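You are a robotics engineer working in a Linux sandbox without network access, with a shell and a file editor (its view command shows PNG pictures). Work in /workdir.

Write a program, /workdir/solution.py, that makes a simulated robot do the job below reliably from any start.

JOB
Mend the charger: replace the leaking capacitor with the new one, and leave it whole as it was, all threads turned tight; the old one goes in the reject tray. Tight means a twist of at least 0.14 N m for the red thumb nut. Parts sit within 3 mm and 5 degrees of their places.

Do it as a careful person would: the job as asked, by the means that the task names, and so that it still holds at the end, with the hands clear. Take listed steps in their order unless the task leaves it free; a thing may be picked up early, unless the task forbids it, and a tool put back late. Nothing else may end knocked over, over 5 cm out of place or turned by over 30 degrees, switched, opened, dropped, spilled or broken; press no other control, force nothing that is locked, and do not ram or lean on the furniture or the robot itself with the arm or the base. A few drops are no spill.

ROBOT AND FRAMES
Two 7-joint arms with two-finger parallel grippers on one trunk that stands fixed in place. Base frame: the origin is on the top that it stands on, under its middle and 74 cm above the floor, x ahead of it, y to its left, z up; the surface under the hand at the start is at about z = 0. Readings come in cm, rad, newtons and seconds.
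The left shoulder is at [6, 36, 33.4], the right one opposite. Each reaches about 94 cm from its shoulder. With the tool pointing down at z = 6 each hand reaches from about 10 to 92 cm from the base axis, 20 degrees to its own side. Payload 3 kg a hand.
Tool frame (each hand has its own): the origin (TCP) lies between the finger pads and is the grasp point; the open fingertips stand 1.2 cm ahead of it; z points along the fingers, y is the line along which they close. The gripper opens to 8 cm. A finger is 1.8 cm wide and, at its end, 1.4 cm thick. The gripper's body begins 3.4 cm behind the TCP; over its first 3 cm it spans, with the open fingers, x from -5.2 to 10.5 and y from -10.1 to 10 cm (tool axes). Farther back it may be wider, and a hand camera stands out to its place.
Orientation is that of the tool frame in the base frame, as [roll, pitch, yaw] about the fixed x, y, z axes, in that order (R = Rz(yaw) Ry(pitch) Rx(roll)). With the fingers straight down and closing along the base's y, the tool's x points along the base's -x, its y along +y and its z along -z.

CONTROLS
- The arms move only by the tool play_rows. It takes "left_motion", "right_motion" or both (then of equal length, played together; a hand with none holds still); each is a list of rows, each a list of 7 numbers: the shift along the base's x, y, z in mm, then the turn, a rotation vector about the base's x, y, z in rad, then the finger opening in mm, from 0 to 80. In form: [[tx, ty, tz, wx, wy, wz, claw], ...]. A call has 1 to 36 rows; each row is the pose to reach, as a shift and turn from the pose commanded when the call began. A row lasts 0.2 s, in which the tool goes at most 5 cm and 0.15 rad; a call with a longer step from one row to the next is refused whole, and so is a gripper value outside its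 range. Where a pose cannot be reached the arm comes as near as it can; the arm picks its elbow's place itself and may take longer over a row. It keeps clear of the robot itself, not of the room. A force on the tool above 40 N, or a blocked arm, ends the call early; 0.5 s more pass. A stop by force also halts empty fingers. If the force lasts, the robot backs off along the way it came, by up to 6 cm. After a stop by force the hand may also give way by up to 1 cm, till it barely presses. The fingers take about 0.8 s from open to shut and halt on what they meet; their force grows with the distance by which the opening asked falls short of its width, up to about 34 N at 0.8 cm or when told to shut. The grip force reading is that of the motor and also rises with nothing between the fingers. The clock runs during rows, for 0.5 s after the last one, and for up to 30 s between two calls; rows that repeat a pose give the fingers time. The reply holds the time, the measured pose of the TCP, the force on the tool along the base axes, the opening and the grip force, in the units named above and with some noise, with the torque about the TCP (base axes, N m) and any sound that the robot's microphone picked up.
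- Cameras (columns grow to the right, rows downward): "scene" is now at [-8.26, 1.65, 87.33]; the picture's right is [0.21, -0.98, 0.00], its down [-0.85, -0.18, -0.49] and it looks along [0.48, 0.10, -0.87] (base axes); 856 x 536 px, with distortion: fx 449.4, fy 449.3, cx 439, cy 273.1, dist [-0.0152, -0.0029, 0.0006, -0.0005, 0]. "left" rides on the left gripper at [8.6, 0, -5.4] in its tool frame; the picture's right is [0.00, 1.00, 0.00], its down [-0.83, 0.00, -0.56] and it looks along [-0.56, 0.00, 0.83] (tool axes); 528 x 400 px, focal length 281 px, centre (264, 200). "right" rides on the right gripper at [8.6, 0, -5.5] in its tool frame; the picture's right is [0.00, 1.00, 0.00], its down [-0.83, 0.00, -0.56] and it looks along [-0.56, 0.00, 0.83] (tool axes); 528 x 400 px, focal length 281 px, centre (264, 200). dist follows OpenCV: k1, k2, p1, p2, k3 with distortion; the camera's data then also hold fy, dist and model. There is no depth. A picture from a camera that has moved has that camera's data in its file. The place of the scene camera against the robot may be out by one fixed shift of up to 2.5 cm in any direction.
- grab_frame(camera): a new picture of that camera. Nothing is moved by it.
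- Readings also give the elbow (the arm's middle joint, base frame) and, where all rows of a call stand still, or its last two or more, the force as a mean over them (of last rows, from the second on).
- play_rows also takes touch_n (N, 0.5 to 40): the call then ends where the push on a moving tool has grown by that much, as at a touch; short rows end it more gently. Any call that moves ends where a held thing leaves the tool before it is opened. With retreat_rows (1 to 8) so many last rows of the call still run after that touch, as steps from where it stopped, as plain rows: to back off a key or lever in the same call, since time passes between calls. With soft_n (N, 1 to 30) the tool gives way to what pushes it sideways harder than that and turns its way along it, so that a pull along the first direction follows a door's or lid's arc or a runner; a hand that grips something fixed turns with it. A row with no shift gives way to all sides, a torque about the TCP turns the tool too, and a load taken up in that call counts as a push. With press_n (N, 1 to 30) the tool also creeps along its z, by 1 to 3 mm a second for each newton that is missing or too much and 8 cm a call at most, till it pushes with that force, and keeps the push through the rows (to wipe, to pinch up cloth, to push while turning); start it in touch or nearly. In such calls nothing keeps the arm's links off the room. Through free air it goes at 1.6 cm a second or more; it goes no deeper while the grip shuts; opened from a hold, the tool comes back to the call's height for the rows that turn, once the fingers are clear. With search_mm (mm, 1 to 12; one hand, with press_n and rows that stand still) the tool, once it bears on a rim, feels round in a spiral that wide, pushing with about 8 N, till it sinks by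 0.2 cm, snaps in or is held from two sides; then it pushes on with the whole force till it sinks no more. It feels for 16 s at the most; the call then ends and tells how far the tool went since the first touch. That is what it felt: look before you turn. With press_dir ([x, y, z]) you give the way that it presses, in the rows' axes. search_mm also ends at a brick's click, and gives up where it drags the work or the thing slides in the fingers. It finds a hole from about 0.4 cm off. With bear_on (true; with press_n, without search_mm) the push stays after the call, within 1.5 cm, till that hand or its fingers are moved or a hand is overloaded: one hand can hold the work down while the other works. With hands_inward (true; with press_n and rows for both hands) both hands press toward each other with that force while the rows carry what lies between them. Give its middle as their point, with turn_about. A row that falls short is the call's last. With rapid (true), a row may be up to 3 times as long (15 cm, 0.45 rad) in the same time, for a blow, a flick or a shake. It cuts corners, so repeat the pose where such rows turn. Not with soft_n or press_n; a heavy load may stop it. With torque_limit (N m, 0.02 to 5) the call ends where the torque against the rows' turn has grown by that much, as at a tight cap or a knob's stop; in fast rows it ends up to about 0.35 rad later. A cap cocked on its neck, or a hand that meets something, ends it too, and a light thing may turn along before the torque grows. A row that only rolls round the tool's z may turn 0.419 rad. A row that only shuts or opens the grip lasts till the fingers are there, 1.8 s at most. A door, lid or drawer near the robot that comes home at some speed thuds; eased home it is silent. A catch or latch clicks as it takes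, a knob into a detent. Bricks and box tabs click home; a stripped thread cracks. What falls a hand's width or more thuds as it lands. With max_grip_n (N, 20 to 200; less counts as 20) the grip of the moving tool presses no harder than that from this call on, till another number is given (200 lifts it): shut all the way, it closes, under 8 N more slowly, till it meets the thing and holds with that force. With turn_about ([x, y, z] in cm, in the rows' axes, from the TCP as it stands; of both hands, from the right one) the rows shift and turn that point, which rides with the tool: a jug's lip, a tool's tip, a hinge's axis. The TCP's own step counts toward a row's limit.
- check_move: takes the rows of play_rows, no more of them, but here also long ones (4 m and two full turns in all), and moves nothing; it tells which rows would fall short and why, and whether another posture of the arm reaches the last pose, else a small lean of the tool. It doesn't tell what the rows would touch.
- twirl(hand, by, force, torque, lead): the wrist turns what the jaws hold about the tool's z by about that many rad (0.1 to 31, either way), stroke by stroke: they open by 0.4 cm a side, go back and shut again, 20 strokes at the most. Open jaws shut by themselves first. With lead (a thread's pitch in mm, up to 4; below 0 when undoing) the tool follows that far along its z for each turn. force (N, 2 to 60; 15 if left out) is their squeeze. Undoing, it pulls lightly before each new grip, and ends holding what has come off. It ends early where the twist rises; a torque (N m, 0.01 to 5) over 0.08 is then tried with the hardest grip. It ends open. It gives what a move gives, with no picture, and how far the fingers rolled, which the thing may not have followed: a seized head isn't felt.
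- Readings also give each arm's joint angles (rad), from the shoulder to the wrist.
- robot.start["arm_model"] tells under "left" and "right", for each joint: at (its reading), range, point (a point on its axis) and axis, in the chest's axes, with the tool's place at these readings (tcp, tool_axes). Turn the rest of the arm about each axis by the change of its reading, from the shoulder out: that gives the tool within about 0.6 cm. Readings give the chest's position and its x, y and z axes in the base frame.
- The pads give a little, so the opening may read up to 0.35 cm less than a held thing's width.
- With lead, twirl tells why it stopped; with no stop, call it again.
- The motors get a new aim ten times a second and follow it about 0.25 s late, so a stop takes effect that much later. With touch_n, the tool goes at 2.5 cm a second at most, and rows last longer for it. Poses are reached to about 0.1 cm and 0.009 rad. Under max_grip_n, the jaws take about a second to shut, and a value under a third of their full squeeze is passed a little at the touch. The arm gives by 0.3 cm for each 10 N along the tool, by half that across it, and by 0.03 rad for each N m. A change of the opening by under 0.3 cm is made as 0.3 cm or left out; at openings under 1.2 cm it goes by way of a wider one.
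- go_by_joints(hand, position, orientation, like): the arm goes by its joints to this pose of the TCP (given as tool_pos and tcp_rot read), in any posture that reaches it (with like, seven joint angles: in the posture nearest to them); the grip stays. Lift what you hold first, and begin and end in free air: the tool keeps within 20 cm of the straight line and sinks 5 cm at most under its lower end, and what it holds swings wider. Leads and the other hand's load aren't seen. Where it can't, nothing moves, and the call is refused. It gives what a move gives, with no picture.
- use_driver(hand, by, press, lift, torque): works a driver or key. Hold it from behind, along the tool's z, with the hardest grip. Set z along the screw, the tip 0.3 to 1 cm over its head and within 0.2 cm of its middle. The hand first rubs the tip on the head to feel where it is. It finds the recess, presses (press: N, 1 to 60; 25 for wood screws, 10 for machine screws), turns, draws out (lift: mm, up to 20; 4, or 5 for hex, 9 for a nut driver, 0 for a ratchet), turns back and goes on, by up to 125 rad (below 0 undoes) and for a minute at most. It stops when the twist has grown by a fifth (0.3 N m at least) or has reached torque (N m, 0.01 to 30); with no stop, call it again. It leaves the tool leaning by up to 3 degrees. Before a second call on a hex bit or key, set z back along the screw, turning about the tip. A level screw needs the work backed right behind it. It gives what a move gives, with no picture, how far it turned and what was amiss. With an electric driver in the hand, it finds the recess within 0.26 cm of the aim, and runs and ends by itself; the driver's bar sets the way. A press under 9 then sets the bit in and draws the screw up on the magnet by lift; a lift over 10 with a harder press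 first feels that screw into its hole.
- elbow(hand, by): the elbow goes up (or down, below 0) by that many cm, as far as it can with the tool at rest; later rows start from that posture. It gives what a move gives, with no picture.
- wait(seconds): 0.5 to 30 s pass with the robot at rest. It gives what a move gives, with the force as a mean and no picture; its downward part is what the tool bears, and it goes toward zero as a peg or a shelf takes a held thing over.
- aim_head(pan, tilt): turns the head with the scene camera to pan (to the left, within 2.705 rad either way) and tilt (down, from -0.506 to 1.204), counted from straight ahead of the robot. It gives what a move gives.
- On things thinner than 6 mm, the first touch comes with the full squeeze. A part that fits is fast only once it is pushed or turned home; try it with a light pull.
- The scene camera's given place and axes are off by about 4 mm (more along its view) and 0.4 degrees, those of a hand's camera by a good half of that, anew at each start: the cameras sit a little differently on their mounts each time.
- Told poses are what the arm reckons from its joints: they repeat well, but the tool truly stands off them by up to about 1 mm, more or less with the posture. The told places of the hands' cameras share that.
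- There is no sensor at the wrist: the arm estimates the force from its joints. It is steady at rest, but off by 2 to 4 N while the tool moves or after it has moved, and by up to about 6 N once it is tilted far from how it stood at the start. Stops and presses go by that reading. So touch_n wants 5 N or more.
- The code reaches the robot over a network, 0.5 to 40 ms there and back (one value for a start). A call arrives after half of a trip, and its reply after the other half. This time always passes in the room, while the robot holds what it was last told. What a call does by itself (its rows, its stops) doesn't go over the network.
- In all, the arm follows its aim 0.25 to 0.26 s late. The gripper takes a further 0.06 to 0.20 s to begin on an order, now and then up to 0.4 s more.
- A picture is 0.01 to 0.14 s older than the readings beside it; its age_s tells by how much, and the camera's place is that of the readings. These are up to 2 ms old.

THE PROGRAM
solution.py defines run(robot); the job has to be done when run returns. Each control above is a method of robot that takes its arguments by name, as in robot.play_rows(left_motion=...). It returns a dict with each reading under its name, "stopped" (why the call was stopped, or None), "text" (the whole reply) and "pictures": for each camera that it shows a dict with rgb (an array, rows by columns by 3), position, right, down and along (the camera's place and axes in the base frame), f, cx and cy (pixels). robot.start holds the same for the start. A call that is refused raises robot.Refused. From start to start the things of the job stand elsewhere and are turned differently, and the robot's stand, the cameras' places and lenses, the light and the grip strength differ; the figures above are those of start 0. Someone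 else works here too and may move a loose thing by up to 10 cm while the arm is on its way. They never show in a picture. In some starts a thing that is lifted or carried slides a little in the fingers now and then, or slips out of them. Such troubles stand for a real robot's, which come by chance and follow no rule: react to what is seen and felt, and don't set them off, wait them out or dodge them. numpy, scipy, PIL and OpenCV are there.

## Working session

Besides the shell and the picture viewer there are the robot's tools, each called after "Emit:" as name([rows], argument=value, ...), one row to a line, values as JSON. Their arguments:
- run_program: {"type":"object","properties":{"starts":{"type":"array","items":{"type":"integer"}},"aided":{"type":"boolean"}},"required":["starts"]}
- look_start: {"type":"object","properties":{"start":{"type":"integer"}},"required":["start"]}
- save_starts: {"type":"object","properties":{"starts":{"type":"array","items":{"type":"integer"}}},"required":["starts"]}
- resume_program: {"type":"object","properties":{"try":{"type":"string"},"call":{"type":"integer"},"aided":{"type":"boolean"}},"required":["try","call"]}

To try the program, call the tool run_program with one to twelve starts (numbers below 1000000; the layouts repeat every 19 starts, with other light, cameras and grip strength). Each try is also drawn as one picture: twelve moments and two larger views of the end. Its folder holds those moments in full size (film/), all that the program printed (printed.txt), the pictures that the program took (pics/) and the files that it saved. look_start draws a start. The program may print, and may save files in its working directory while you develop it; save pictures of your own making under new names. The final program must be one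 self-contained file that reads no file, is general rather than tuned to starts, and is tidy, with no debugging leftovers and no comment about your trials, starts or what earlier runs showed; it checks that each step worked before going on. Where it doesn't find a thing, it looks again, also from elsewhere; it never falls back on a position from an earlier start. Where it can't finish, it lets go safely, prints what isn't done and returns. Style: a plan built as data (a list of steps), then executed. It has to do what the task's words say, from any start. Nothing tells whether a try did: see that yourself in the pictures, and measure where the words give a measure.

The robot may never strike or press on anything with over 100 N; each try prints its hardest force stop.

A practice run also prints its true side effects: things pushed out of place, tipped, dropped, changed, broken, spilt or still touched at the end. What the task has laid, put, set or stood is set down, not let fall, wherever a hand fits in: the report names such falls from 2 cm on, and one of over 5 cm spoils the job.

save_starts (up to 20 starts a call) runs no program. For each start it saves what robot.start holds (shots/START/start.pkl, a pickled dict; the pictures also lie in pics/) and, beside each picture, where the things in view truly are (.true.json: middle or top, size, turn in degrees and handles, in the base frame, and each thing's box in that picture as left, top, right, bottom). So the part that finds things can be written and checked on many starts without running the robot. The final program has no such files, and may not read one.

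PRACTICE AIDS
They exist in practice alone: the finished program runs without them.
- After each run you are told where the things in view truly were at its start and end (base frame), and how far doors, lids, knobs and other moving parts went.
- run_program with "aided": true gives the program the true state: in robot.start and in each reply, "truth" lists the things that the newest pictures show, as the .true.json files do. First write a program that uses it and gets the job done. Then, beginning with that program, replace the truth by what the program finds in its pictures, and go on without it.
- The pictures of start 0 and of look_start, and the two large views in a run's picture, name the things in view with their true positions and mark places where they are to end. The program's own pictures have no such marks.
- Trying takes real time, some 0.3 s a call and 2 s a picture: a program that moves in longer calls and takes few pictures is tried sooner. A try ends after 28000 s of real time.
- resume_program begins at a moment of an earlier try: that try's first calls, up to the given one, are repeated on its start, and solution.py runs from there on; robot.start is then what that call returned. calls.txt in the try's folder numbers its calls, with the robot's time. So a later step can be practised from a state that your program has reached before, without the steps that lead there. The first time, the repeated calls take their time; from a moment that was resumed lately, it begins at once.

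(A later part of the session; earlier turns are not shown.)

```bash
cd /workdir; cat src/a_head.py src/b_arm.py
```

```text
"""Mend the charger: swap the leaking capacitor for the new one and close it up again.

The right hand does the work. The left hand takes the new capacitor off the bench and passes
it over end first, so that the right hand holds it upright. Everything is found with the hand
cameras, by fitting the outlines of the parts to the pictures.

Lengths are in cm and angles in rad. A pose is a 4 x 4 matrix in the base frame.
"""
import copy
import heapq
import itertools
import math
from collections import namedtuple
from dataclasses import dataclass

import cv2
import numpy as np
from scipy.ndimage import map_coordinates
from scipy.optimize import least_squares
from scipy.spatial.transform import Rotation


class Trouble(Exception):
    """Something did not work; the step may be tried again."""


class Astray(Trouble):
    """A thing is out of sight or out of reach."""


# ---------------------------------------------------------------- poses

deg = math.radians
UPRIGHT = np.eye(4)
FLIP = np.diag([-1.0, 1.0, -1.0, 1.0])


def shift(x=0.0, y=0.0, z=0.0):
    pose = np.eye(4)
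    pose[:3, 3] = x, y, z
    return pose


def turn(x=0.0, y=0.0, z=0.0):
    """The turn by a rotation vector."""
    pose = np.eye(4)
    pose[:3, :3] = Rotation.from_rotvec([x, y, z]).as_matrix()
    return pose


def nudge(step):
    """The pose of a shift (first three numbers) and a turn (last three)."""
    return shift(*step[:3]) @ turn(*step[3:])


def inverse(pose):
    return np.linalg.inv(pose)


def place_of(pose):
    return pose[:3, 3].copy()


def turn_of(pose):
    return Rotation.from_matrix(pose[:3, :3]).as_rotvec()


def yaw_of(pose):
    return math.atan2(pose[1, 0], pose[0, 0])


def tilt_of(pose):
    return math.acos(np.clip(pose[2, 2], -1, 1))


def carry(pose, points):
    return np.asarray(points, float) @ pose[:3, :3].T + pose[:3, 3]


def level(x, y, z, yaw):
    return shift(x, y, z) @ turn(z=yaw)


def at_height(pose, z):
    return shift(z=z - pose[2, 3]) @ pose


def raised(pose, by):
    return shift(z=by) @ pose


def apart(a, b):
    """Distance and angle between two poses."""
    return np.linalg.norm(a[:3, 3] - b[:3, 3]), np.linalg.norm(turn_of(a @ inverse(b)))


def unit(vector):
    return vector / np.maximum(np.linalg.norm(vector, axis=-1, keepdims=True), 1e-9)


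def wrap(angle, period=2 * math.pi):
    return (angle + period / 2) % period - period / 2


# ---------------------------------------------------------------- arms

TRAVEL = 18.0       # height of the tool at which whatever it carries clears the charger
RESTING = 29.0      # height of the tool at rest
NEAREST = 30.0      # how near to its own shoulder a hand works well
FARTHEST = 68.0     # and how far from it
ROLL = 2.15         # how far its last joint may stand from the middle
SQUEEZE = 0.9       # how far under a part's width the fingers are sent to hold it
PLAY = 1.5          # how much wider than a part they stand on the way to it
HUB = (26.0, 2.0)   # a place over which either hand has room to turn and to rise


class Station:
    """The robot and its newest readings."""

    def __init__(self, robot):
        self.robot, self.readings = robot, robot.start

    def call(self, control, **arguments):
        try:
            reply = getattr(self.robot, control)(**arguments)
        except self.robot.Refused as refusal:
            raise Trouble(f"{control} was refused: {refusal}") from refusal
        self.readings = {**self.readings, **reply}
        return reply


class Arm:
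    """One arm with its gripper and its camera."""

    def __init__(self, station, side, travel, berth, front, way_out, stretch):
        model = station.readings["arm_model"][side]
        self.station, self.side = station, side
        self.travel = travel        # the height at which it crosses the bench
        self.berth = berth          # how far its hand keeps from the other arm's shoulder
        self.front = front          # a bearing along which it has room to stretch
        self.way_out = way_out      # the bearings by which it swings to its place of rest
        self.shoulder = np.add(model["point"][0], station.readings["chest position"])
        self.outward = math.copysign(1.0, self.shoulder[1])
        self.rest = self.tucked(way_out[-1], RESTING) @ shift(-stretch)
        self.roll_middle = np.mean(model["range"][6])
        self.opening = min(8.0, self.gap)
        self.mount = np.zeros(6)    # how the camera truly sits against its told place
        self.white = None           # the mat's colour as this camera sees it
        self.load = None            # the part in the fingers

    def read(self, name):
        return np.array(self.station.readings[f"{self.side}_{name}"], float)

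    @property
    def pose(self):
        pose = shift(*self.read("tool_pos"))
        pose[:3, :3] = Rotation.from_euler("xyz", self.read("tcp_rot")).as_matrix()
        return pose

    @property
    def gap(self):
        return float(self.read("finger_gap"))

    def look(self):
        picture = self.station.call("grab_frame", camera=self.side)["pictures"][self.side]
        if self.white is None:
            self.white = mat_colour(picture["rgb"])
        return View(picture, self)

    def reach_to(self, pose):
        """The level line from the shoulder to the wrist of a tool pose."""
        return (carry(pose, [0, 0, -21]) - self.shoulder)[:2]

    def bearing(self, pose):
        return math.atan2(*self.reach_to(pose)[::-1])

    def roll_at(self, pose):
        """The last joint's angle from its middle, with the tool pointing down at this pose."""
        return wrap(self.bearing(pose) - yaw_of(pose @ FLIP) + self.outward * self.roll_middle)

    def rolled(self, pose, roll):
        """A downward pose, turned so that the last joint stands this far from its middle."""
        return pose @ turn(z=roll - self.roll_at(pose))

    def strain(self, pose):
        """How far a downward pose lies outside the range in which the arm moves freely."""
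        own = np.linalg.norm(self.reach_to(pose))
        other = math.dist(pose[:2, 3], self.shoulder[:2] * [1, -1])
        roll = abs(self.roll_at(pose))
        return np.maximum([NEAREST - own, own - FARTHEST, self.berth - other, 10 * (roll - ROLL)], 0).sum()

    def tucked(self, bearing, height):
        """The pose near the shoulder in which the arm points along a bearing."""
        return level(*self.shoulder[:2], height, bearing) @ shift(NEAREST + 5.5) @ FLIP

    def path(self, goals, stride):
        """Poses for rows through the goals, rolling the way that the wrist has room."""
        start, poses = self.pose, []
        roll = -self.outward * (self.read("joint angles")[6] - self.roll_middle)
        for goal in goals:
            axis = np.cross(start[:3, 2], goal[:3, 2])
            lean = math.atan2(np.linalg.norm(axis), start[:3, 2] @ goal[:3, 2])
            leaning = unit(axis) * lean
            twist = yaw_of(inverse(turn(*leaning) @ start) @ goal)
            roll += self.bearing(goal) - self.bearing(start)
            twist = wrap(roll + twist) - roll
            roll += twist
            way = place_of(goal) - place_of(start)
            count = math.ceil(max(np.linalg.norm(way) / stride, (lean + abs(twist)) / 0.14, 1))
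            for part in np.r_[np.arange(1, count + 1) / count, 1.0]:
                pose = turn(*(leaning * part)) @ start @ turn(z=twist * part)
                pose[:3, 3] = place_of(start) + way * part
                poses.append(pose)
            start = goal
        return poses

    def rows(self, origin, poses):
        """The rows that lead through the poses; their turns count on past half a circle."""
        rows, last = [], np.zeros(3)
        for pose in poses:
            turned = turn_of(pose @ inverse(origin))
            last = min((turned, turned - 2 * math.pi * unit(turned)), key=lambda way: np.linalg.norm(way - last))
            rows.append([float(v) for v in (*10 * (place_of(pose) - place_of(origin)), *last, 10 * self.opening)])
        return rows

    def play(self, rows, **options):
        reply = self.station.call("play_rows", **{f"{self.side}_motion": rows}, **options)
        if self.has_lost_load():
            raise Trouble(f"the {self.load.name} slipped out of the fingers")
        return reply

    def stand(self, **options):
        """Play rows that stand still."""
        return self.play(self.rows(UPRIGHT, [UPRIGHT] * 2), **options)

    def has_lost_load(self):
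        return self.load is not None and self.gap < self.opening + 0.35

    def move(self, *goals, stride=3.5, touch=None):
        """Go through the goals in straight lines. With touch, do so in one call and tell if something was met."""
        origin, options = self.pose, {}
        if touch:
            stride, options = max(stride, apart(origin, goals[-1])[0] / 34), {"touch_n": touch}
        poses = self.path(goals, stride)
        for first in range(0, len(poses), 36):
            batch = poses[first:first + 36]
            reply = self.play(self.rows(origin, batch), **options)
            if reply["stopped"] and touch:
                return True
            if reply["stopped"]:
                raise Trouble(f"the {self.side} hand was stopped: {reply['stopped']}")
            distance, angle = apart(self.pose, batch[-1])
            if "out of reach" in reply["text"] and (distance > 0.5 or angle > 0.05):
                raise Trouble(f"the {self.side} hand cannot reach {place_of(batch[-1]).round()}")
            origin = batch[-1]
        return False

    def route(self, start, goal, height=None):
        """The way up, across and down to a goal, bending round the arm's own shoulder."""
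        height = height or max(self.travel, goal[2, 3])
        ends = [[at_height(pose, height)] if pose[2, 3] < height - 0.5 else [] for pose in (start, goal)]
        line = np.linspace(place_of(start), place_of(goal), 30)[:, :2] - self.shoulder[:2]
        x, y = line[np.linalg.norm(line, axis=1).argmin()]
        bends = []
        if math.hypot(x, y) < min(NEAREST, *np.linalg.norm(line[[0, -1]], axis=1)) - 1:
            first, last = self.bearing(start), self.bearing(goal)
            bearings = np.linspace(first, last, 2 + math.ceil(abs(last - first) / deg(45)))
            bends = [self.tucked(bearing, height) for bearing in bearings[1:-1]]
        return (*ends[0], *bends, *ends[1], goal)

    def open_route(self, goal):
        """A route that the arm can follow to a goal; None if there is none.

        If need be it goes by way of the hub, and sets out aslant from under the other arm's shoulder.
        """
        start = self.pose
        low, high = np.clip(start[2, 3], TRAVEL, self.travel), max(self.travel, goal[2, 3])
        inward, outward = (shift(*HUB - pose[:2, 3]) @ at_height(pose, z) for pose, z in ((start, low), (goal, high)))
        aslant = shift(*5 * unit(HUB - start[:2, 3]), 4) @ start
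        onward = (outward, *self.route(outward, goal))
        for route in (self.route(start, goal), (*self.route(start, inward, low), *onward),
                      (aslant, *self.route(aslant, inward, low), *onward)):
            poses = self.path(route, 3.5)
            picked = np.linspace(0, len(poses) - 1, min(len(poses), 36)).round().astype(int)
            rows = self.rows(start, [poses[i] for i in picked])
            if "fall short" not in self.station.call("check_move", **{f"{self.side}_motion": rows})["text"]:
                return route
        return None

    def can_reach(self, goal):
        return self.open_route(goal) is not None

    def fly(self, goal):
        """Go to a goal over the top of everything, with the elbow up."""
        along, elbow = unit(self.reach_to(self.pose)), self.read("elbow") - self.shoulder
        if abs(along[0] * elbow[1] - along[1] * elbow[0]) > 8:
            self.station.call("elbow", hand=self.side, by=30)
        self.move(*self.open_route(goal) or self.route(self.pose, goal))

    def go_by_joints(self, pose, bearing, bends):
        """Go to a pose in the arm's plain posture, with its shoulder, elbow and wrist bent about so."""
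        shoulder, elbow, wrist = bends
        self.station.call("go_by_joints", hand=self.side, position=place_of(pose).tolist(),
                          orientation=Rotation.from_matrix(pose[:3, :3]).as_euler("xyz").tolist(),
                          like=[-self.outward * bearing, shoulder, 0, elbow, 0, wrist, 0])

    def swing(self, bearings):
        """Turn about the shoulder from bearing to bearing."""
        for bearing in bearings:
            self.go_by_joints(self.tucked(bearing, RESTING), bearing, (-0.6, 2.7, 1.0))

    def untwist(self):
        """Roll the upper arm back if it has rolled over; it has room for that while it stands upright."""
        if abs(self.read("joint angles")[2]) > 1.5:
            pose = level(*self.shoulder[:2], 37, self.front) @ shift(52) @ FLIP
            self.fly(pose)
            self.go_by_joints(pose, self.front, (-0.15, 2.1, 1.15))

    def is_resting(self):
        return apart(self.pose, self.rest)[0] < 2

    def retire(self):
        """Go to the place of rest, with the hand and the elbow out of the other arm's way."""
        if not self.is_resting():
            self.untwist()
            self.fly(self.tucked(self.way_out[0], RESTING))
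            self.swing(self.way_out)
            self.move(self.rest)

    def wake(self):
        """Get ready to move over the bench."""
        if self.is_resting():
            self.move(self.tucked(self.way_out[-1], RESTING))
            self.swing(self.way_out[-2::-1])
        self.untwist()

    def settle(self, goal):
        """Go to a goal nearby and take up what the joints' friction leaves of the move."""
        for _ in range(3):
            self.move(goal, stride=1.5)
            distance, angle = apart(self.pose, goal)
            if distance < 0.07 and angle < 0.008:
                return

    def grip(self, opening):
        """Set the opening and tell the gap that results."""
        self.opening = opening
        self.stand()
        return self.gap

    def twirl(self, by, **options):
        reply = self.station.call("twirl", hand=self.side, by=by, **options)
        self.opening = self.gap - (SQUEEZE if "still held" in reply["text"] else 0.0)
        return reply

    def wring(self):
        """Turn on with the hardest grip, so far that the fingers slip; tell the twist that this took."""
        def twists(*steps):
            for step in steps:
                self.move(self.pose @ turn(z=step))
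                yield self.read("torque")[2]

        opening, idle = self.opening, np.mean([*twists(*[-0.17] * 8, 0.04, 0.04)])
        self.grip(0.0)
        loaded = np.convolve([*twists(*[0.08] * 16)], np.ones(3) / 3, "valid").max()
        self.grip(opening)
        return loaded - idle
```

```bash
cd /workdir; cat src/c_view.py src/d_parts.py
```

```text
# ---------------------------------------------------------------- pictures

# Hue (degrees), saturation and lightness of each material, in log colour ratios against the mat.
COLOURS = {
    "mat": ((-165, -118), (0.14, 0.40), (-1.5, 1.0)),
    "green": ((-165, -115), (0.45, 9.0), (-2.0, 1.0)),
    "red": ((-18, 20), (0.40, 9.0), (-2.5, 1.5)),
    "orange": ((-50, -16), (0.45, 9.0), (-1.8, 1.5)),
    "brown": ((-90, -28), (0.22, 9.0), (-2.5, 0.3)),
    "beige": ((-115, -30), (0.05, 0.35), (-1.8, 1.5)),
    "steel blue": ((130, 175), (0.15, 0.65), (-2.0, 1.0)),
    "blue": ((95, 148), (0.28, 9.0), (-2.4, 1.0)),
    "grey": ((-180, 180), (0.0, 0.10), (-0.9, 1.0)),
    "white": ((-180, 180), (0.0, 0.22), (0.05, 3.0)),
}
CONTRASTS = {"darker": -1, "lighter": 1}
MAT_TINT = np.array([-0.19, -0.15])


def tints(rgb):
    """Log red and log blue over green, and log brightness."""
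    smooth = cv2.GaussianBlur(rgb.astype(np.float32), (0, 0), 1.0) + 4
    return np.log(np.dstack([smooth[..., 0] / smooth[..., 1], smooth[..., 2] / smooth[..., 1],
                             smooth.mean(axis=2)]))


def mat_colour(rgb):
    """The commonest greenish colour in a picture, which serves as the white balance."""
    values = tints(rgb).reshape(-1, 3)
    values = values[(values[:, 0] + values[:, 1] < -0.18) & (values[:, 2] > 3.2)]
    centre = np.median(values, axis=0)
    for radius in (0.15, 0.08, 0.05):
        centre = np.median(values[np.linalg.norm(values[:, :2] - centre[:2], axis=1) < radius], axis=0)
    return centre


def hull_of(pixels):
    return cv2.convexHull(pixels.astype(np.float32), returnPoints=False)[:, 0]


class View:
    """A picture of a hand camera, with the pose that it was taken from."""

    def __init__(self, picture, arm):
        self.arm, self.tool, self.gap = arm, arm.pose, arm.gap
        self.rgb = picture["rgb"]
        self.smooth = cv2.GaussianBlur(self.rgb.astype(np.float32), (0, 0), 0.7)
        self.focal, self.centre = picture["f"], np.array([picture["cx"], picture["cy"]]) - 0.5
        self.told = shift(*picture["position"])
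        axes = np.array([picture[name] for name in ("right", "down", "along")]).T
        self.told[:3, :3] = Rotation.from_matrix(axes).as_matrix()
        self.masks = {}
        self.hidden = self.cover([carry(self.tool, finger) for finger in fingers(self.gap)])

    def ignoring(self, solids, margin=7):
        """This view without the pixels that some solids cover."""
        view = copy.copy(self)
        grown = cv2.dilate(self.cover(solids).view(np.uint8), np.ones((2 * margin + 1,) * 2, np.uint8))
        view.hidden = self.hidden | (grown > 0)
        return view

    @property
    def camera(self):
        return self.told @ nudge(self.arm.mount)

    def project(self, points, camera=None):
        """Pixels of points in the base frame; those behind the camera land far outside."""
        local = carry(inverse(self.camera if camera is None else camera), points)
        return self.centre + self.focal * local[..., :2] / np.maximum(local[..., 2:], 0.01)

    def at_level(self, pixel, z):
        """The point at height z that a pixel shows."""
        camera = self.camera
        ray = camera[:3, :3] @ np.r_[(pixel - self.centre) / self.focal, 1.0]
        return place_of(camera) + ray * (z - camera[2, 3]) / min(ray[2], -1e-3)

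    def cover(self, solids):
        """The mask of the pixels that these convex solids cover."""
        mask = np.zeros(self.rgb.shape[:2], np.uint8)
        for corners in solids:
            pixels = np.clip(self.project(corners), -5000, 5000)
            cv2.fillConvexPoly(mask, (8 * pixels[hull_of(pixels)]).round().astype(np.int32), 1, shift=3)
        return mask > 0

    def mask(self, colour):
        """The pixels of a material."""
        if not self.masks:
            tint = tints(self.rgb) - self.arm.white
            red, blue = tint[..., 0] + MAT_TINT[0], tint[..., 1] + MAT_TINT[1]
            values = np.degrees(np.arctan2(blue, red)), np.hypot(red, blue), tint[..., 2]
            for name, ranges in COLOURS.items():
                self.masks[name] = np.all([(low <= value) & (value <= high)
                                           for value, (low, high) in zip(values, ranges)], axis=0)
        return self.masks[colour]

    def read(self, mask, pixels, beyond=False):
        """A mask's values at the pixels."""
        return map_coordinates(mask.view(np.uint8), [pixels[..., 1], pixels[..., 0]], order=0,
                               cval=beyond) > 0

    def bare_mat(self):
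        """The pixels that lie well within a wide stretch of mat."""
        mask = cv2.erode((self.mask("mat") & ~self.hidden).view(np.uint8), np.ones((5, 5), np.uint8))
        _, labels, stats, _ = cv2.connectedComponentsWithStats(mask)
        return (mask > 0) & (stats[labels, cv2.CC_STAT_AREA] > 2500)

    def edges(self, pixels, normals, inside, outside, reach):
        """How far along each normal the one material gives way to the other; NaN where it does not."""
        steps = np.arange(-reach - 3, reach + 3.1, 0.5)
        line = pixels[:, None] + steps[None, :, None] * normals[:, None]
        colour = cv2.remap(self.smooth, line.astype(np.float32), None, cv2.INTER_CUBIC)
        slope = np.linalg.norm(np.gradient(colour, 0.5, axis=1), axis=2)
        if inside == "any":
            fits = slope[:, 6:-6] > 2
        elif inside in CONTRASTS:
            fits = CONTRASTS[inside] * (colour[:, 3:-9, 0] - colour[:, 9:-3, 0]) > 8
        else:
            within = self.read(self.mask(inside), line)
            beyond = self.read(self.mask(outside), line) if outside else ~within
            fits = (within[:, :-12] | within[:, 2:-10]) & (beyond[:, 12:] | beyond[:, 10:-2])
        fits &= ~self.read(self.hidden, line[:, 8:-4], beyond=True)
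        before, peak, after = slope[:, 5:-7], slope[:, 6:-6], slope[:, 7:-5]
        merit = peak * fits * (peak >= before) * (peak > after) / (1 + (steps[6:-6] / reach) ** 2)
        best = np.arange(len(pixels)), merit.argmax(axis=1)
        bend = np.minimum(before[best] + after[best] - 2 * peak[best], -1e-6)
        offset = steps[6:-6][best[1]] + 0.25 * (before[best] - after[best]) / bend
        return np.where(merit[best] > 1.0, offset, np.nan)


# ---------------------------------------------------------------- fitting outlines

Patch = namedtuple("Patch", "corners colour around", defaults=(None, None))


def outline(view, patches, pose):
    """For each patch, points on its visible outline (part frame), their pixels and outward normals.

    Patches are convex and listed from the bottom up. A flat one shows only from above, or from
    below if it lies under the part's foot.
    """
    eye = carry(inverse(pose), place_of(view.camera))
    shown = [patch for patch in patches if np.ptp(patch.corners[:, 2]) > 0 or eye[2] / patch.corners[0, 2] > 1]
    if eye[2] < 0:
        shown.reverse()
    rims = []
    for patch in shown:
        pixels = np.clip(view.project(carry(pose, patch.corners)), -5000, 5000)
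        order = hull_of(pixels)
        rims.append((patch.corners[np.r_[order, order[0]]], pixels[np.r_[order, order[0]]]))
    for index, (patch, (corners, rim)) in enumerate(zip(shown, rims)):
        sides = np.diff(rim, axis=0)
        run = np.r_[0, np.cumsum(np.linalg.norm(sides, axis=1))]
        along = np.interp(np.arange(1.0, run[-1], 3.0), run, np.arange(len(run)))
        side, part = along.astype(int), (along % 1)[:, None]
        points = corners[side] * (1 - part) + corners[side + 1] * part
        pixels = view.project(carry(pose, points))
        normals = unit(sides[side] @ [[0, -1], [1, 0]])
        keep = ~view.read(view.hidden, pixels + normals, beyond=True)
        for other, (_, cover) in enumerate(rims):
            if other > index or (other < index and shown[other].colour == patch.colour):
                edge = np.diff(cover, axis=0) @ [[0, -1], [1, 0]]
                probe = pixels + 2 * normals
                keep &= (probe @ edge.T > (cover[:-1] * edge).sum(axis=1)).any(axis=1)
        if patch.colour and keep.any():
            yield patch, points[keep], pixels[keep], normals[keep]


Fit = namedtuple("Fit", "pose support merit mount", defaults=(0.0, 0.0, None))


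def fit(patches, pose, views, slack, frame=None, mount_slack=(0,) * 6, reaches=(10, 5, 3, 2)):
    """Move a part so that its outlines meet the edges in the views.

    slack holds how far it may plausibly shift and turn along the axes of the frame (its own, if
    none is given), mount_slack the same for the camera on its mount. The support is the share of
    the outline that was found in place; the merit also grows with that outline's length.
    """
    frame = pose if frame is None else frame
    scale = np.r_[slack, mount_slack].astype(float)
    free = scale > 0
    arm = views[0].arm
    mount = arm.mount

    def unpack(values):
        step = np.zeros(12)
        step[free] = values * scale[free]
        return frame @ nudge(step[:6]) @ inverse(frame) @ pose, mount + step[6:]

    def misses(values, matches):
        moved, sitting = unpack(values)
        return np.concatenate([
            ((view.project(carry(moved, points), view.told @ nudge(sitting)) - edge) * normals).sum(axis=1)
            for view, points, edge, normals in matches])

    values, support = np.zeros(free.sum()), 0.0
    for reach in reaches:
        moved, arm.mount = unpack(values)
        matches, total = [], 0
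        for view in views:
            for patch, points, pixels, normals in outline(view, patches, moved):
                offsets = view.edges(pixels, normals, patch.colour, patch.around, reach)
                good = np.isfinite(offsets)
                total += len(points)
                matches.append((view, points[good], (pixels + offsets[:, None] * normals)[good], normals[good]))
        arm.mount = mount
        if sum(len(match[1]) for match in matches) < 8:
            return Fit(pose)

        def cost(values):
            miss = misses(values, matches)
            return np.r_[miss / np.sqrt(1 + (4 * miss / reach) ** 2) / 1.5, values]
        values = least_squares(cost, values, max_nfev=12, xtol=1e-4).x
        support = (np.abs(misses(values, matches)) < 1.2).sum() / total
    moved, sitting = unpack(values)
    return Fit(moved, support, (support - 0.25) * total, sitting)


# ---------------------------------------------------------------- the parts

def box(x, y, z):
    """The corners of a box with these ranges; a single number is a half width."""
    ranges = [(-span, span) if np.isscalar(span) else span for span in (x, y, z)]
    return np.unique(np.array(list(itertools.product(*ranges)), float), axis=0)


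def drum(radius, *heights, x=0.0):
    """The corners of an upright cylinder, or with one height of a disc."""
    angles = np.linspace(0, 2 * math.pi, 40, endpoint=False)
    return np.array([(x + radius * math.cos(a), radius * math.sin(a), z) for z in heights for a in angles])


def fingers(gap):
    """The solids of both fingers in the tool frame."""
    half = gap / 2
    tip = box(1.0, (half + 0.3, half + 1.7), (-1.6, 1.3))
    link = np.vstack([box(1.1, (half + 0.6, half + 2.0), (-0.5, -0.5)),
                      box(1.8, (half + 2.0, half + 6.5), (-4.5, -4.5))])
    return [solid * [1, side, 1] for solid in (tip, link) for side in (-1, 1)]


def lattice(xs, ys, *zs):
    return list(itertools.product(xs, ys, zs))


# Points on the hand in the tool frame: the undersides of its body, motor and camera, and its wrist.
HAND_BODY = np.array(
    lattice((-2.1, -1.0, 0, 1.0, 2.1), np.linspace(-10.2, 10.2, 19), -3.2)
    + lattice((-5.3, -4.3, -3.3), (-1.7, -0.8, 0, 0.8, 1.7), -4.3)
    + lattice(np.linspace(7.4, 11.4, 5), (-1.5, -0.7, 0, 0.7, 1.5), -4.7)
    + lattice((-2.1, 2.1), np.linspace(-9, 9, 7), -9.0)
    + list(drum(4.5, -14.0, -21.0)[::4]))
# Points on the side of the motor, which is underneath when the hand leans; no stud fits between them.
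HAND_FLANK = np.array(
    lattice((-2.1,), np.linspace(-10.2, 10.2, 13), -5.2, -7.2)
    + lattice((-5.3,), (-1.7, 0, 1.7), -6.2, -8.1)
    + [point for point in drum(4.5, -10.5, -12.5, -16.0)[::2] if point[0] < -2])


def hand_points(tool, opening):
    """Points on the whole hand at a tool pose, with the fingers."""
    tips = [lattice((-0.9, 0, 0.9), (-opening / 2 - out, opening / 2 + out), z)
            for out, z in ((0.0, 1.2), (0.7, 1.2), (1.4, 1.2), (2.6, -1.0), (3.9, -2.2))]
    return carry(tool, np.vstack([HAND_BODY, *tips, *[HAND_FLANK] * int(tool[2, 0] > 0.3)]))


# A part's frame has its origin in the middle of its foot, z up and x along its length. The
# charger's lies on the bench under the socket, with x along the line of the studs.
STUD, STUD_TOP, SOCKET_TOP = 5.8, 11.3, 2.45


# A place where the fingers can take a part, their gap on it, and whether they close along its length.
Pinch = namedtuple("Pinch", "spot width lengthwise", defaults=(False,))


@dataclass(eq=False)
class Kind:
    """The shape of a part and how it is handled."""

    patches: list
    mark: tuple             # the colour by which it is spotted, and the patch that has it
    period: float           # the turn about z after which it looks the same; 0 if any will do
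    rests: list             # the poses in which it can lie on the bench, the one for parking it first
    pinches: tuple = ()     # the first is the one for taking it off and fitting it
    is_round: bool = False  # whether it is a cylinder, with its length along z
    upturned: tuple = ()    # the pinches of a flat part that lies upside down, the one at its end first

    @property
    def grip(self):
        return self.pinches[0].spot[2]

    @property
    def width(self):
        return self.pinches[0].width


def on_its_side(radius, length):
    return shift(z=radius) @ turn(y=deg(90)) @ shift(z=-length / 2)


def upside_down(height):
    return shift(z=height) @ turn(x=math.pi)


def pads(z):
    return [Patch(drum(0.9, z, x=x), "beige", "green") for x in (-STUD, STUD)]


def round_pinches(width, heights, foot, top):
    """The pinches of a cylinder: across it at these heights, and from end to end."""
    return *(Pinch((0, 0, z), width) for z in heights), Pinch((0, 0, (foot + top) / 2), top - foot, True)


NUT = Kind(
    [Patch(drum(0.26, -0.02), "darker"), Patch(drum(0.7, -0.01), "any"), Patch(drum(0.71, 0, 0.45), "red"),
     Patch(drum(1.08, 0.45, 1.36), "red"), Patch(drum(0.26, 1.37), "darker")],
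    ("red", 3), 0, [UPRIGHT, on_its_side(1.0, 1.36), shift(z=0.6) @ turn(y=deg(57)), upside_down(1.36)],
    round_pinches(2.1, (1.75, 0.9), 0, 1.36), is_round=True)
GUARD = Kind(
    [Patch(box(7.4, sides, (0, 1.6)), "steel blue") for sides in ((-2.74, -2.54), (2.54, 2.74))]
    + [Patch(box(7.4, 2.74, (1.45, 1.6)), "steel blue")],
    ("steel blue", 2), math.pi, [UPRIGHT, upside_down(1.6)],
    tuple(Pinch((x, 0, 1.65), 5.45) for x in (0, -2.5, 2.5, -5, 5)),
    upturned=tuple(Pinch((x, 0, 0.8), 5.45) for x in (5.5, 0, -5.5)))
SLEEVE = Kind(
    [Patch(drum(0.75, 0, 3.2), "beige"), Patch(drum(0.285, 3.21), "darker")],
    ("beige", 0), 0, [UPRIGHT, on_its_side(0.75, 3.2)],
    round_pinches(1.43, (2.2, 3.3, 0.5), 0, 3.2), is_round=True)
SLEEVE_IN_SHADE = [SLEEVE.patches[0]._replace(colour="any"), SLEEVE.patches[1]]
BOARD = Kind(
    [*pads(-0.01), Patch(box(7.19, 2.39, (0, 0.16)), "green"), *pads(0.17),
     Patch(box((-3.79, -2.97), 1.32, (0.16, 1.16)), "red"), Patch(box(2.04, 1.49, (0.16, 2.41)), "darker")],
    ("green", 2), 2 * math.pi,
    [UPRIGHT, *(shift(z=2.22) @ turn(x=deg(roll)) for roll in (111, -111)), upside_down(2.41)],
    (Pinch((0, 0, 1.8), 2.95), Pinch((0, 0, 2.8), 4.08, True)),
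    upturned=tuple(Pinch((x, 0, 0.1), 4.75) for x in (5.0, 0, -5.0)))
BLADES = [Patch(box(0.4, (y - 0.06, y + 0.06), (-0.7, 0)), "lighter") for y in (-0.6, 0.6)]
BLADE_TIPS = [Patch(box(0.44, (y - 0.07, y + 0.07), (-0.7, -0.69)), "lighter") for y in (-0.6, 0.6)]
BLADE_END = BLADE_TIPS + [Patch(drum(1.45, 0.5, 3.95)), Patch(drum(1.43, 0, 0.1), "any")]
BARREL = [Patch(drum(1.445, 0, 3.92), "any")]
CAPACITOR_RESTS = [on_its_side(1.5, 4.0), UPRIGHT, upside_down(3.95)]
CAPACITOR_PINCHES = round_pinches(2.87, (3.6, 2.0, 0.7), -0.7, 3.92)
NEW_CAPACITOR = Kind(
    BLADES + [Patch(drum(1.46, 0, 3.92), "blue"), Patch(drum(1.0, 3.93), "lighter")],
    ("blue", 2), math.pi, CAPACITOR_RESTS, CAPACITOR_PINCHES, is_round=True)
OLD_CAPACITOR = Kind(
    [Patch(drum(1.45, 0, 3.95), "brown")],
    ("brown", 0), 0, CAPACITOR_RESTS, CAPACITOR_PINCHES, is_round=True)
TRAY = Kind([Patch(box(5.5, 4.5, (0, 2.8)), "orange", "mat")], ("orange", 0), math.pi, [UPRIGHT])
CHARGER = Kind(
    [Patch(box(8.45, (-10.14, 3.72), (0, 1.48)), "grey", "mat"),
     Patch(box(1.5, 1.5, (SOCKET_TOP, SOCKET_TOP)), "lighter"),
     Patch(box((-7.6, -5.4), (-9.2, -5.8), (1.5, 3.2))),
     Patch(box(2.4, (-9.9, -5.1), (2.5, 6.0))),
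     Patch(box(3.9, (-8.7, -6.3), (1.5, 7.17))),
     Patch(box(2.47, (-8.31, -6.64), (7.18, 7.18)), "lighter")]
    + [Patch(drum(0.45, 1.5, 6.7, x=x)) for x in (-STUD, STUD)]
    + [Patch(drum(0.25, 6.7, STUD_TOP, x=x)) for x in (-STUD, STUD)],
    ("white", 5), 2 * math.pi, [UPRIGHT])

SKEW = deg(35)      # the hand's turn from the line of the studs that clears them at the socket
ASKANCE = deg(15)   # its turn at a stud that keeps it clear of the left arm's foot

# What the charger is made of, from the bottom up, and where each part sits on it.
# A part that looks the same all round counts as turned the way that the hand takes it.
STACK = {
    "old capacitor": (OLD_CAPACITOR, level(0, 0, SOCKET_TOP, -SKEW)),
    "new capacitor": (NEW_CAPACITOR, shift(z=SOCKET_TOP)),
    "board": (BOARD, shift(z=6.7)),
    "first sleeve": (SLEEVE, level(-STUD, 0, 6.86, 0)),
    "second sleeve": (SLEEVE, level(STUD, 0, 6.86, ASKANCE)),
    "guard": (GUARD, shift(z=8.6)),
    "first nut": (NUT, level(-STUD, 0, 10.23, 0)),
    "second nut": (NUT, level(STUD, 0, 10.23, ASKANCE)),
}


def solids_of(kind, pose):
    return [carry(pose, patch.corners) for patch in kind.patches]


def middle_of(kind, pose):
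    corners = np.vstack(solids_of(kind, pose))
    return (corners.min(axis=0) + corners.max(axis=0)) / 2


def lowest(kind, pose):
    return np.vstack(solids_of(kind, pose))[:, 2].min()


def length_of(kind):
    """The height of a part's top above its foot."""
    return max(patch.corners[:, 2].max() for patch in kind.patches)


def radius_of(kind):
    """How far a part that stands upright reaches out from its middle."""
    corners = np.vstack(solids_of(kind, UPRIGHT)) - middle_of(kind, UPRIGHT)
    return np.linalg.norm(corners[:, :2], axis=1).max()


def is_lying(pose):
    return abs(pose[2, 2]) < 0.7


def heading_of(kind, pose):
    """The direction on the bench in which a part's length lies, or its x if it stands on end."""
    x, y, _ = pose[:3, 2 if kind.is_round and abs(pose[2, 2]) < 0.97 else 0]
    return math.atan2(y, x)


class Part:
    """A thing of the job and what is known of where it is.

    It rides on a carrier (the charger or an arm) or else lies on the bench. offset is its pose on
    the carrier or on the bench, and None while that is not known.
    """

    def __init__(self, name, kind, seat=None):
        self.name, self.kind, self.seat = name, kind, seat
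        self.carrier, self.offset = None, None
        self.parking = None     # the pose on the bench that is kept free for it
        self.last_seen = None   # its pose when it was last lost from sight or from the fingers
        self.missed = []        # the tool poses that have failed to take it, or to put it down
        self.refusals = 0       # how often no grasp was found for it
        self.shunned = []       # the spots from which it could not be taken for fitting

    @property
    def pose(self):
        return self.offset if self.carrier is None else self.carrier.pose @ self.offset

    @property
    def solids(self):
        return solids_of(self.kind, self.pose)

    @property
    def middle(self):
        return middle_of(self.kind, self.pose)

    @property
    def is_loose(self):
        """Whether it lies by itself at a known place."""
        return self.carrier is None and self.offset is not None

    def misgiving(self, tool):
        """The cost of a tool pose for being like those that have failed."""
        return 10 * sum(np.less(apart(tool, missed), (1.5, 0.3)).all() for missed in self.missed)

    def lose(self):
        self.last_seen, self.carrier, self.offset = self.pose, None, None

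    def is_found_at(self, pose):
        """Note a new pose; a guard, which looks the same from both ends, is taken to have turned little."""
        turned = self.last_seen is not None and abs(wrap(yaw_of(pose) - yaw_of(self.last_seen))) > math.pi / 2
        self.offset = pose @ turn(z=math.pi) if turned and self.kind is GUARD else pose

    def rides_on(self, carrier, pose):
        self.carrier = carrier
        self.offset = pose if carrier is None else inverse(carrier.pose) @ pose
```

```bash
cd /workdir; cat src/e_find.py src/e_grasp.py src/g_plan.py
```

```text
# ---------------------------------------------------------------- spotting parts

ON_BENCH = (0.7, 0.7, 0, 0, 0, 0.15)
ANYWHERE = (0.7, 0.7, 0.7, 0.2, 0.2, 0.2)
BASES = (((0, 0), 5.0), ((6, 36), 11.5), ((6, -36), 11.5))
LOOK_ALIKE = {"brown": ("orange", None)}    # the tray, and the charger's brass and coil
CELL, CORNER = 0.5, np.array([-4.0, -40.0])
LEVELS = (0, 0.7, 1.4, 2.1, 3, 4, 5, 7, 10, 13)
GRID = CORNER + CELL * np.dstack(np.meshgrid(np.arange(140), np.arange(210), indexing="ij"))


def footing(pose):
    """The level frame at the origin of a pose."""
    return shift(*place_of(pose))


def blobs(view, colour):
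    """The convex outlines of the patches of a colour."""
    mask = (view.mask(colour) & ~view.hidden).view(np.uint8)
    mask = cv2.morphologyEx(mask, cv2.MORPH_OPEN, np.ones((2, 2), np.uint8))
    contours, _ = cv2.findContours(mask, cv2.RETR_LIST, cv2.CHAIN_APPROX_SIMPLE)
    return [cv2.convexHull(contour)[:, 0].astype(np.float32) for contour in contours
            if cv2.contourArea(contour) > 40 and cv2.contourArea(contour, True) < 0]


def centroid(polygon):
    moments = cv2.moments(polygon)
    return np.array([moments["m10"], moments["m01"]]) / max(moments["m00"], 1e-6)


def guesses(view, kind, floors):
    """Rough poses in which a part would cover one of the blobs of its colour.

    floors holds the levels that it may lie on, each with a mask of where that level is.
    """
    colour, index = kind.mark
    corners = kind.patches[index].corners

    def shape(pose):
        pixels = np.clip(view.project(carry(pose, corners)), 0, view.rgb.shape[1::-1])
        return pixels[hull_of(pixels)].astype(np.float32)

    def overlap(pose):
        common = cv2.intersectConvexConvex(blob, shape(pose))[0]
        return common / (cv2.contourArea(blob) + cv2.contourArea(shape(pose)) - common)

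    for blob, rest, (floor, extent) in itertools.product(blobs(view, colour), kind.rests, floors):
        middle = carry(rest, corners).mean(axis=0)
        spot = view.at_level(centroid(blob), floor + middle[2])
        if not values_at(extent, spot, beyond=False):
            continue
        poses = [level(*spot, yaw) @ shift(*-middle) @ rest for yaw in np.arange(0, math.pi, deg(7.5))]
        if not 0.4 < cv2.contourArea(blob) / max(cv2.contourArea(shape(poses[0])), 1.0) < 2.5:
            continue
        poses = [max(poses, key=overlap)]
        for _ in range(3):
            poses.append(shift(*spot - view.at_level(centroid(shape(poses[-1])), spot[2])) @ poses[-1])
        pose = max(poses, key=overlap)
        if overlap(pose) > 0.45:
            yield from lookalikes(kind, pose)


def lookalikes(kind, pose):
    """A pose and those with the same rough outline: turned end for end, or rolled over."""
    middle = middle_of(kind, pose)
    ends = [pose, shift(*middle) @ turn(z=math.pi) @ shift(*-middle) @ pose]
    if kind.is_round and is_lying(pose):
        return [end @ turn(z=deg(roll)) for end in ends for roll in range(0, 180 if kind.period else 1, 45)]
    return ends if kind.period > math.pi else ends[:1]


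def shape_of(thing, riders):
    """The patches of a thing and of the parts that ride on it."""
    return thing.kind.patches + [patch._replace(corners=carry(part.offset, patch.corners))
                                 for part in riders for patch in part.kind.patches]


class Bench:
    """What is known of the bench: the things of the job, and where there is room."""

    def __init__(self):
        self.charger, self.tray = Part("charger", CHARGER), Part("reject tray", TRAY)
        self.parts = {name: Part(name, kind, seat) for name, (kind, seat) in STACK.items()}
        for part in self.parts.values():
            if part.kind is not NEW_CAPACITOR:
                part.carrier, part.offset = self.charger, part.seat
        self.clear = np.zeros((len(LEVELS), *GRID.shape[:2]), bool)

    def riders(self, thing):
        return [part for part in self.parts.values() if part.carrier is thing]

    def placed(self):
        """The things whose places on the bench or the charger are known."""
        loose = [thing for thing in (self.charger, self.tray, *self.parts.values()) if thing.is_loose]
        return loose + (self.riders(self.charger) if self.charger.is_loose else [])

    def floors(self):
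        """The levels that a part may have fallen on: the low parts of the bench, and the tops of things."""
        tops = [(solid[:, 2].max(), cells_under(solid, margin=2)) for thing in self.placed()
                if thing is not self.tray for solid in thing.solids]
        return [(0.0, self.relief() < 10)] + tops

    def fits(self, thing, poses, views, slack, reaches=(14, 8, 4, 2)):
        """Fits of a thing to the views from each of the poses, the best first; none sinks into the bench."""
        patches = shape_of(thing, self.riders(thing))
        fits = (fit(patches, pose, views, slack, footing(pose), reaches=reaches) for pose in poses)
        return sorted((found for found in fits if found.support and lowest(thing.kind, found.pose) > -0.3),
                      key=lambda found: -found.merit)

    def without_doubles(self, thing, view):
        """A view without what other things show of the colour by which this one is spotted."""
        colours = LOOK_ALIKE.get(thing.kind.mark[0], thing.kind.mark[:1])
        return view.ignoring([carry(other.pose, patch.corners) for other in self.placed() if other is not thing
                              for patch in other.kind.patches if patch.colour in colours], margin=3)

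    def bears(self, thing, pose):
        """Whether there is anything under a thing in this pose for it to lie on."""
        under = cells_under(np.vstack(solids_of(thing.kind, pose)), margin=1)
        return lowest(thing.kind, pose) < self.relief(without=thing)[under].max(initial=0) + 0.6

    def sightings(self, thing, views, near=None):
        """The fits of a thing wherever the views may show it, the likeliest first.

        A part that has been lost may lie on top of other things, or, less likely, lean against them.
        """
        views = [self.without_doubles(thing, view) for view in views]
        fallen = thing.seat is not None and thing.last_seen is not None
        floors = self.floors() if fallen else [(0.0, np.ones(GRID.shape[:2], bool))]
        poses = [pose for view in views for pose in guesses(view, thing.kind, floors)
                 if near is None or math.dist(middle_of(thing.kind, pose)[:2], near[:2]) < 6]
        fits = self.fits(thing, poses, views, ON_BENCH)
        if fallen:
            leaning = self.fits(thing, [found.pose for found in fits[:6]], views, ANYWHERE)
            fits += [found._replace(merit=0.8 * found.merit) for found in leaning if self.bears(thing, found.pose)]
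        return sorted(fits, key=lambda found: -found.merit)

    def follow(self, thing, view):
        """Tell whether a view shows a thing about where it is known to be, and note its exact pose."""
        moved = self.fits(thing, lookalikes(thing.kind, thing.pose), [view], ON_BENCH)
        unmoved = self.fits(thing, [thing.pose], [view], ON_BENCH, reaches=(4, 3, 2))
        found = max(moved + unmoved, key=lambda found: found.merit, default=Fit(thing.pose))
        if found.support > 0.6:
            thing.offset = found.pose
        return found.support > 0.6

    def follow_round(self, part, view):
        """Follow the loose parts beside a part, which may have been pushed along with it."""
        for other in self.parts.values():
            if other.is_loose and 0 < math.dist(other.middle, part.middle) < 8 and not self.follow(other, view):
                fits = self.sightings(other, [view], near=other.middle)
                other.offset = fits[0].pose if fits and fits[0].support > 0.7 else other.offset

    def is_on_its_seat(self, part):
        """Whether a part that was lost has dropped back onto its studs."""
        x, y, z = part.middle - middle_of(part.kind, self.charger.pose @ part.seat)
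        return part.kind in (NUT, SLEEVE) and math.hypot(x, y) < 0.5 and abs(z) < 1.5

    def note(self, view):
        """Note at each level where the view shows free air with the mat behind it."""
        bare = view.bare_mat()
        for clear, z in zip(self.clear, LEVELS):
            clear |= view.read(bare, view.project(np.dstack([GRID, np.full(GRID.shape[:2], z)])))

    def relief(self, without=None):
        """The height map, with the known things drawn in at their present places.

        Views from above cannot bound the height of narrow things such as leads; they count as low.
        """
        free = self.clear[:-1] & self.clear[1:]
        bounds = np.where(free.any(axis=0), np.take(LEVELS, free.argmax(axis=0)), 30.0)
        heights = grown(np.maximum(grown(grown(bounds, -7), 7), np.minimum(bounds, 2.5)), 1)
        solids = [(thing, solid) for thing in self.placed() for solid in thing.solids]
        for _, solid in solids:
            heights[cells_under(solid, margin=3)] = 0
        for centre, radius in BASES:
            heights[np.linalg.norm(GRID - centre, axis=2) < radius] = 30
        return piled_up(heights, [solid for thing, solid in solids if thing is not without])

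    def room_for(self, part):
        """Height maps for the hand that puts a part down and fetches it again, and for the part itself.

        They also hold the places that are kept free. Parts from higher up in the charger lie there
        all that time; those from lower down come and go meanwhile, and need room for the fingers.
        """
        for_hand = for_part = self.relief(without=part)
        for other in self.parts.values():
            for pose in (other.parking, other.offset if other.is_loose else None):
                if other is not part and pose is not None:
                    solids, lower_by = solids_of(other.kind, pose), part.seat[2, 3] - other.seat[2, 3]
                    for_hand = piled_up(for_hand, solids * int(lower_by <= 0))
                    for_part = piled_up(for_part, solids + [finger_room(other.kind, pose)] * int(lower_by >= 0))
        return for_hand, for_part


def grown(layer, cells):
    """A map whose high parts have spread, or shrunk, by so many cells."""
    return (cv2.dilate if cells > 0 else cv2.erode)(layer, np.ones((2 * abs(cells) + 1,) * 2, np.uint8))


def cells_under(solid, margin):
    mask = np.zeros(GRID.shape[:2], np.uint8)
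    cells = ((solid[hull_of(solid[:, :2]), :2] - CORNER) / CELL).round().astype(np.int32)
    cv2.fillConvexPoly(mask, cells[:, ::-1].copy(), 1)
    return grown(mask, margin) > 0


def piled_up(relief, solids):
    for solid in solids:
        relief = np.maximum(relief, cells_under(solid, margin=1) * (solid[:, 2].max() + 0.2))
    return relief


def values_at(layer, points, beyond):
    """What a map of the bench holds under the points."""
    cells = ((points[..., :2] - CORNER) / CELL).round().astype(int)
    inside = ((cells >= 0) & (cells < layer.shape)).all(axis=-1)
    return np.where(inside, layer[cells[..., 0] * inside, cells[..., 1] * inside], beyond)


def dips(relief, points):
    """How deep each point dips into a height map."""
    return np.maximum(values_at(relief, points, beyond=30) - np.maximum(points[..., 2], 0), 0)


def crowding(relief, points):
    """The cost of a cloud of points, or of each of several, for coming near to the things in a height map."""
    return sum(weight * np.log1p(dips(grown(relief, cells), points).sum(axis=-1))
               for cells, weight in ((-1, 10.0), (0, 1.5), (1, 0.4), (3, 0.1)))


# ---------------------------------------------------------------- grasps

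# How the tool may lean about the line along which it closes; beyond, its camera or motor meets the bench.
LEANS = [turn(y=deg(lean)) @ FLIP for lean in sorted(range(-25, 46, 5), key=abs)]
TOPPLING = deg(22)  # the tilt from which a part that is let go still settles upright
FIT, PASS, MOVE = "fit it", "pass it over", "move it"

Grasp = namedtuple("Grasp", "arm tool width use")


def gripping(kind, pose, spot, yaw, lean=0.0, aside=0.0):
    """The tool pose at a spot of a loose part, high enough for the fingertips to clear what it lies on."""
    x, y, z = carry(pose, spot) + [0, 0, 0.2 * is_lying(pose)]
    least = lowest(kind, pose) + 1.2 * math.cos(lean) + 0.9 * abs(math.sin(lean)) + 0.25
    return level(x, y, max(z, least), yaw) @ shift(aside) @ turn(y=lean) @ FLIP


def is_upturned(kind, pose):
    return not kind.is_round and pose[2, 2] < -0.7


def pinches_of(kind, pose):
    return kind.upturned if is_upturned(kind, pose) else kind.pinches


def is_passed_over(kind, pose):
    """Whether a part that lies so is best taken by the left hand and handed to the right."""
    return is_upturned(kind, pose) or (kind in (NEW_CAPACITOR, SLEEVE) and abs(pose[2, 2]) < 0.2)


def proper_grasp(kind, pose):
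    """The tool pose that leads to fitting a loose part with the least ado."""
    heading, spots = heading_of(kind, pose), [pinch.spot for pinch in pinches_of(kind, pose)]
    if kind.is_round and is_passed_over(kind, pose):
        return gripping(kind, pose, min(spots), heading)
    return gripping(kind, pose, spots[0], heading, deg(45) * (pose[2, 2] < 0.7))


def all_grasps(kind, pose):
    """Tool poses that grip a loose part, each with the fingers' gap and whether it is the grip for fitting."""
    heading, on_end = heading_of(kind, pose), kind.is_round and abs(pose[2, 2]) > 0.97
    for pinch, angle, lean, aside in itertools.product(
            pinches_of(kind, pose), range(0, 360, 30 if on_end else 180), (0, 25, -25, 45), (0, 0.5, -0.5)):
        if not (on_end and pinch.lengthwise):
            yaw = heading + deg(angle + 90 * pinch.lengthwise)
            is_plain = pinch is kind.pinches[0] and lean == aside == 0 and (on_end or angle == 0)
            yield (gripping(kind, pose, pinch.spot, yaw, deg(lean), aside), pinch.width,
                   is_plain and tilt_of(pose) < deg(5) and kind is not NEW_CAPACITOR)


def least_tilt(hold):
    """How near to upright the hand can bring a part that it holds so."""
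    return min(tilt_of(lean @ hold) for lean in LEANS)


def grounded(kind, pose):
    """The pose shifted so that the part touches the bench with its middle over the origin."""
    return shift(*-middle_of(kind, pose)[:2], -lowest(kind, pose)) @ pose


def landing(kind, hold):
    """The pose over the origin in which a part that is held so is let go, and the one that it comes to rest in."""
    poses, rest = [lean @ hold for lean in LEANS], kind.rests[0]
    if is_lying(rest) or (kind.is_round and least_tilt(hold) > TOPPLING):
        pose, rest = min(poses, key=lambda pose: round(abs(pose[2, 2]), 1)), next(filter(is_lying, kind.rests))
    elif least_tilt(hold) > deg(100):
        pose, rest = max(poses, key=tilt_of), kind.rests[-1]
    else:
        pose = min(poses, key=tilt_of)
    heading = 0.0 if kind.is_round and not is_lying(rest) else heading_of(kind, pose)
    return grounded(kind, turn(z=-heading) @ pose), rest


def awkwardness(arm, tool, width, relief):
    """How badly a tool pose suits an arm and its open hand; zero if there is room all round."""
    hand = hand_points(tool, width + PLAY)
    from_mast = np.linalg.norm(hand[:, :2], axis=1).min()
    return arm.strain(tool) + dips(relief, hand).sum() + 2 * max(7.5 - from_mast, 0)


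def finger_room(kind, pose):
    """The strip of mat where the fingers go round a part."""
    return carry(proper_grasp(kind, pose), box(0.7, (kind.width + PLAY) / 2 + 1.5, (0, 0))) * [1, 1, 0]


def footprint(kind, pose):
    """Points all over the mat that a part covers, and a little beyond."""
    x, y = np.abs(np.vstack(solids_of(kind, pose))[:, :2]).max(axis=0) + 0.4
    return np.array(lattice(np.linspace(-x, x, int(2 * x) + 2), np.linspace(-y, y, int(2 * y) + 2), 0))


def cheapest_first(offers, toll):
    """Sorted pairs of a cost and a choice, sorted anew with a toll added, which is worked out only as needed."""
    waiting = []
    for number, (cost, choice) in enumerate(offers):
        while waiting and waiting[0][0] <= cost:
            yield heapq.heappop(waiting)[::2]
        heapq.heappush(waiting, (cost + toll(choice), number, choice))
    yield from (offer[::2] for offer in sorted(waiting))


# ---------------------------------------------------------------- the plan

Step = namedtuple("Step", "words action part", defaults=(None,))

PLAN = [
    Step("look over the bench", Mender.survey),
    Step("measure the right camera's mount", Mender.calibrate_right),
    Step("measure the left camera's mount", Mender.calibrate_left),
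    Step("choose where to put the parts down", Mender.share_out_the_mat),
    Step("undo the first thumb nut", Mender.take_off, "first nut"),
    Step("undo the second thumb nut", Mender.take_off, "second nut"),
    Step("lift off the guard", Mender.take_off, "guard"),
    Step("lift off the first sleeve", Mender.take_off, "first sleeve"),
    Step("lift off the second sleeve", Mender.take_off, "second sleeve"),
    Step("lift off the board", Mender.take_off, "board"),
    Step("put the leaking capacitor in the reject tray", Mender.discard, "old capacitor"),
    Step("gather what has gone astray", Mender.gather),
    Step("plug in the new capacitor", Mender.plug_in, "new capacitor"),
    Step("put the board back", Mender.put_back, "board"),
    Step("put the second sleeve back", Mender.put_back, "second sleeve"),
    Step("put the first sleeve back", Mender.put_back, "first sleeve"),
    Step("put the guard back", Mender.put_back, "guard"),
    Step("turn the second thumb nut tight", Mender.screw_on, "second nut"),
    Step("turn the first thumb nut tight", Mender.screw_on, "first nut"),
    Step("take the hands away", Mender.stand_back),
]
TRIES = 8


def carry_out(mender, step):
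    """Do one step, trying again after a trouble; tell whether it is done."""
    for attempt in range(TRIES):
        try:
            if attempt:
                mender.recover()
            step.action(mender, *([step.part] if step.part else []))
            return True
        except (Trouble, ValueError, cv2.error) as trouble:
            print(f"While trying to {step.words}: {trouble}.")
    return False


def run(robot):
    mender = Mender(robot)
    for number, step in enumerate(PLAN):
        if not carry_out(mender, step):
            print("Not done: " + "; ".join(left.words for left in PLAN[number:]) + ".")
            carry_out(mender, Step("let go", Mender.give_up))
            return
    print("The charger is mended.")
```

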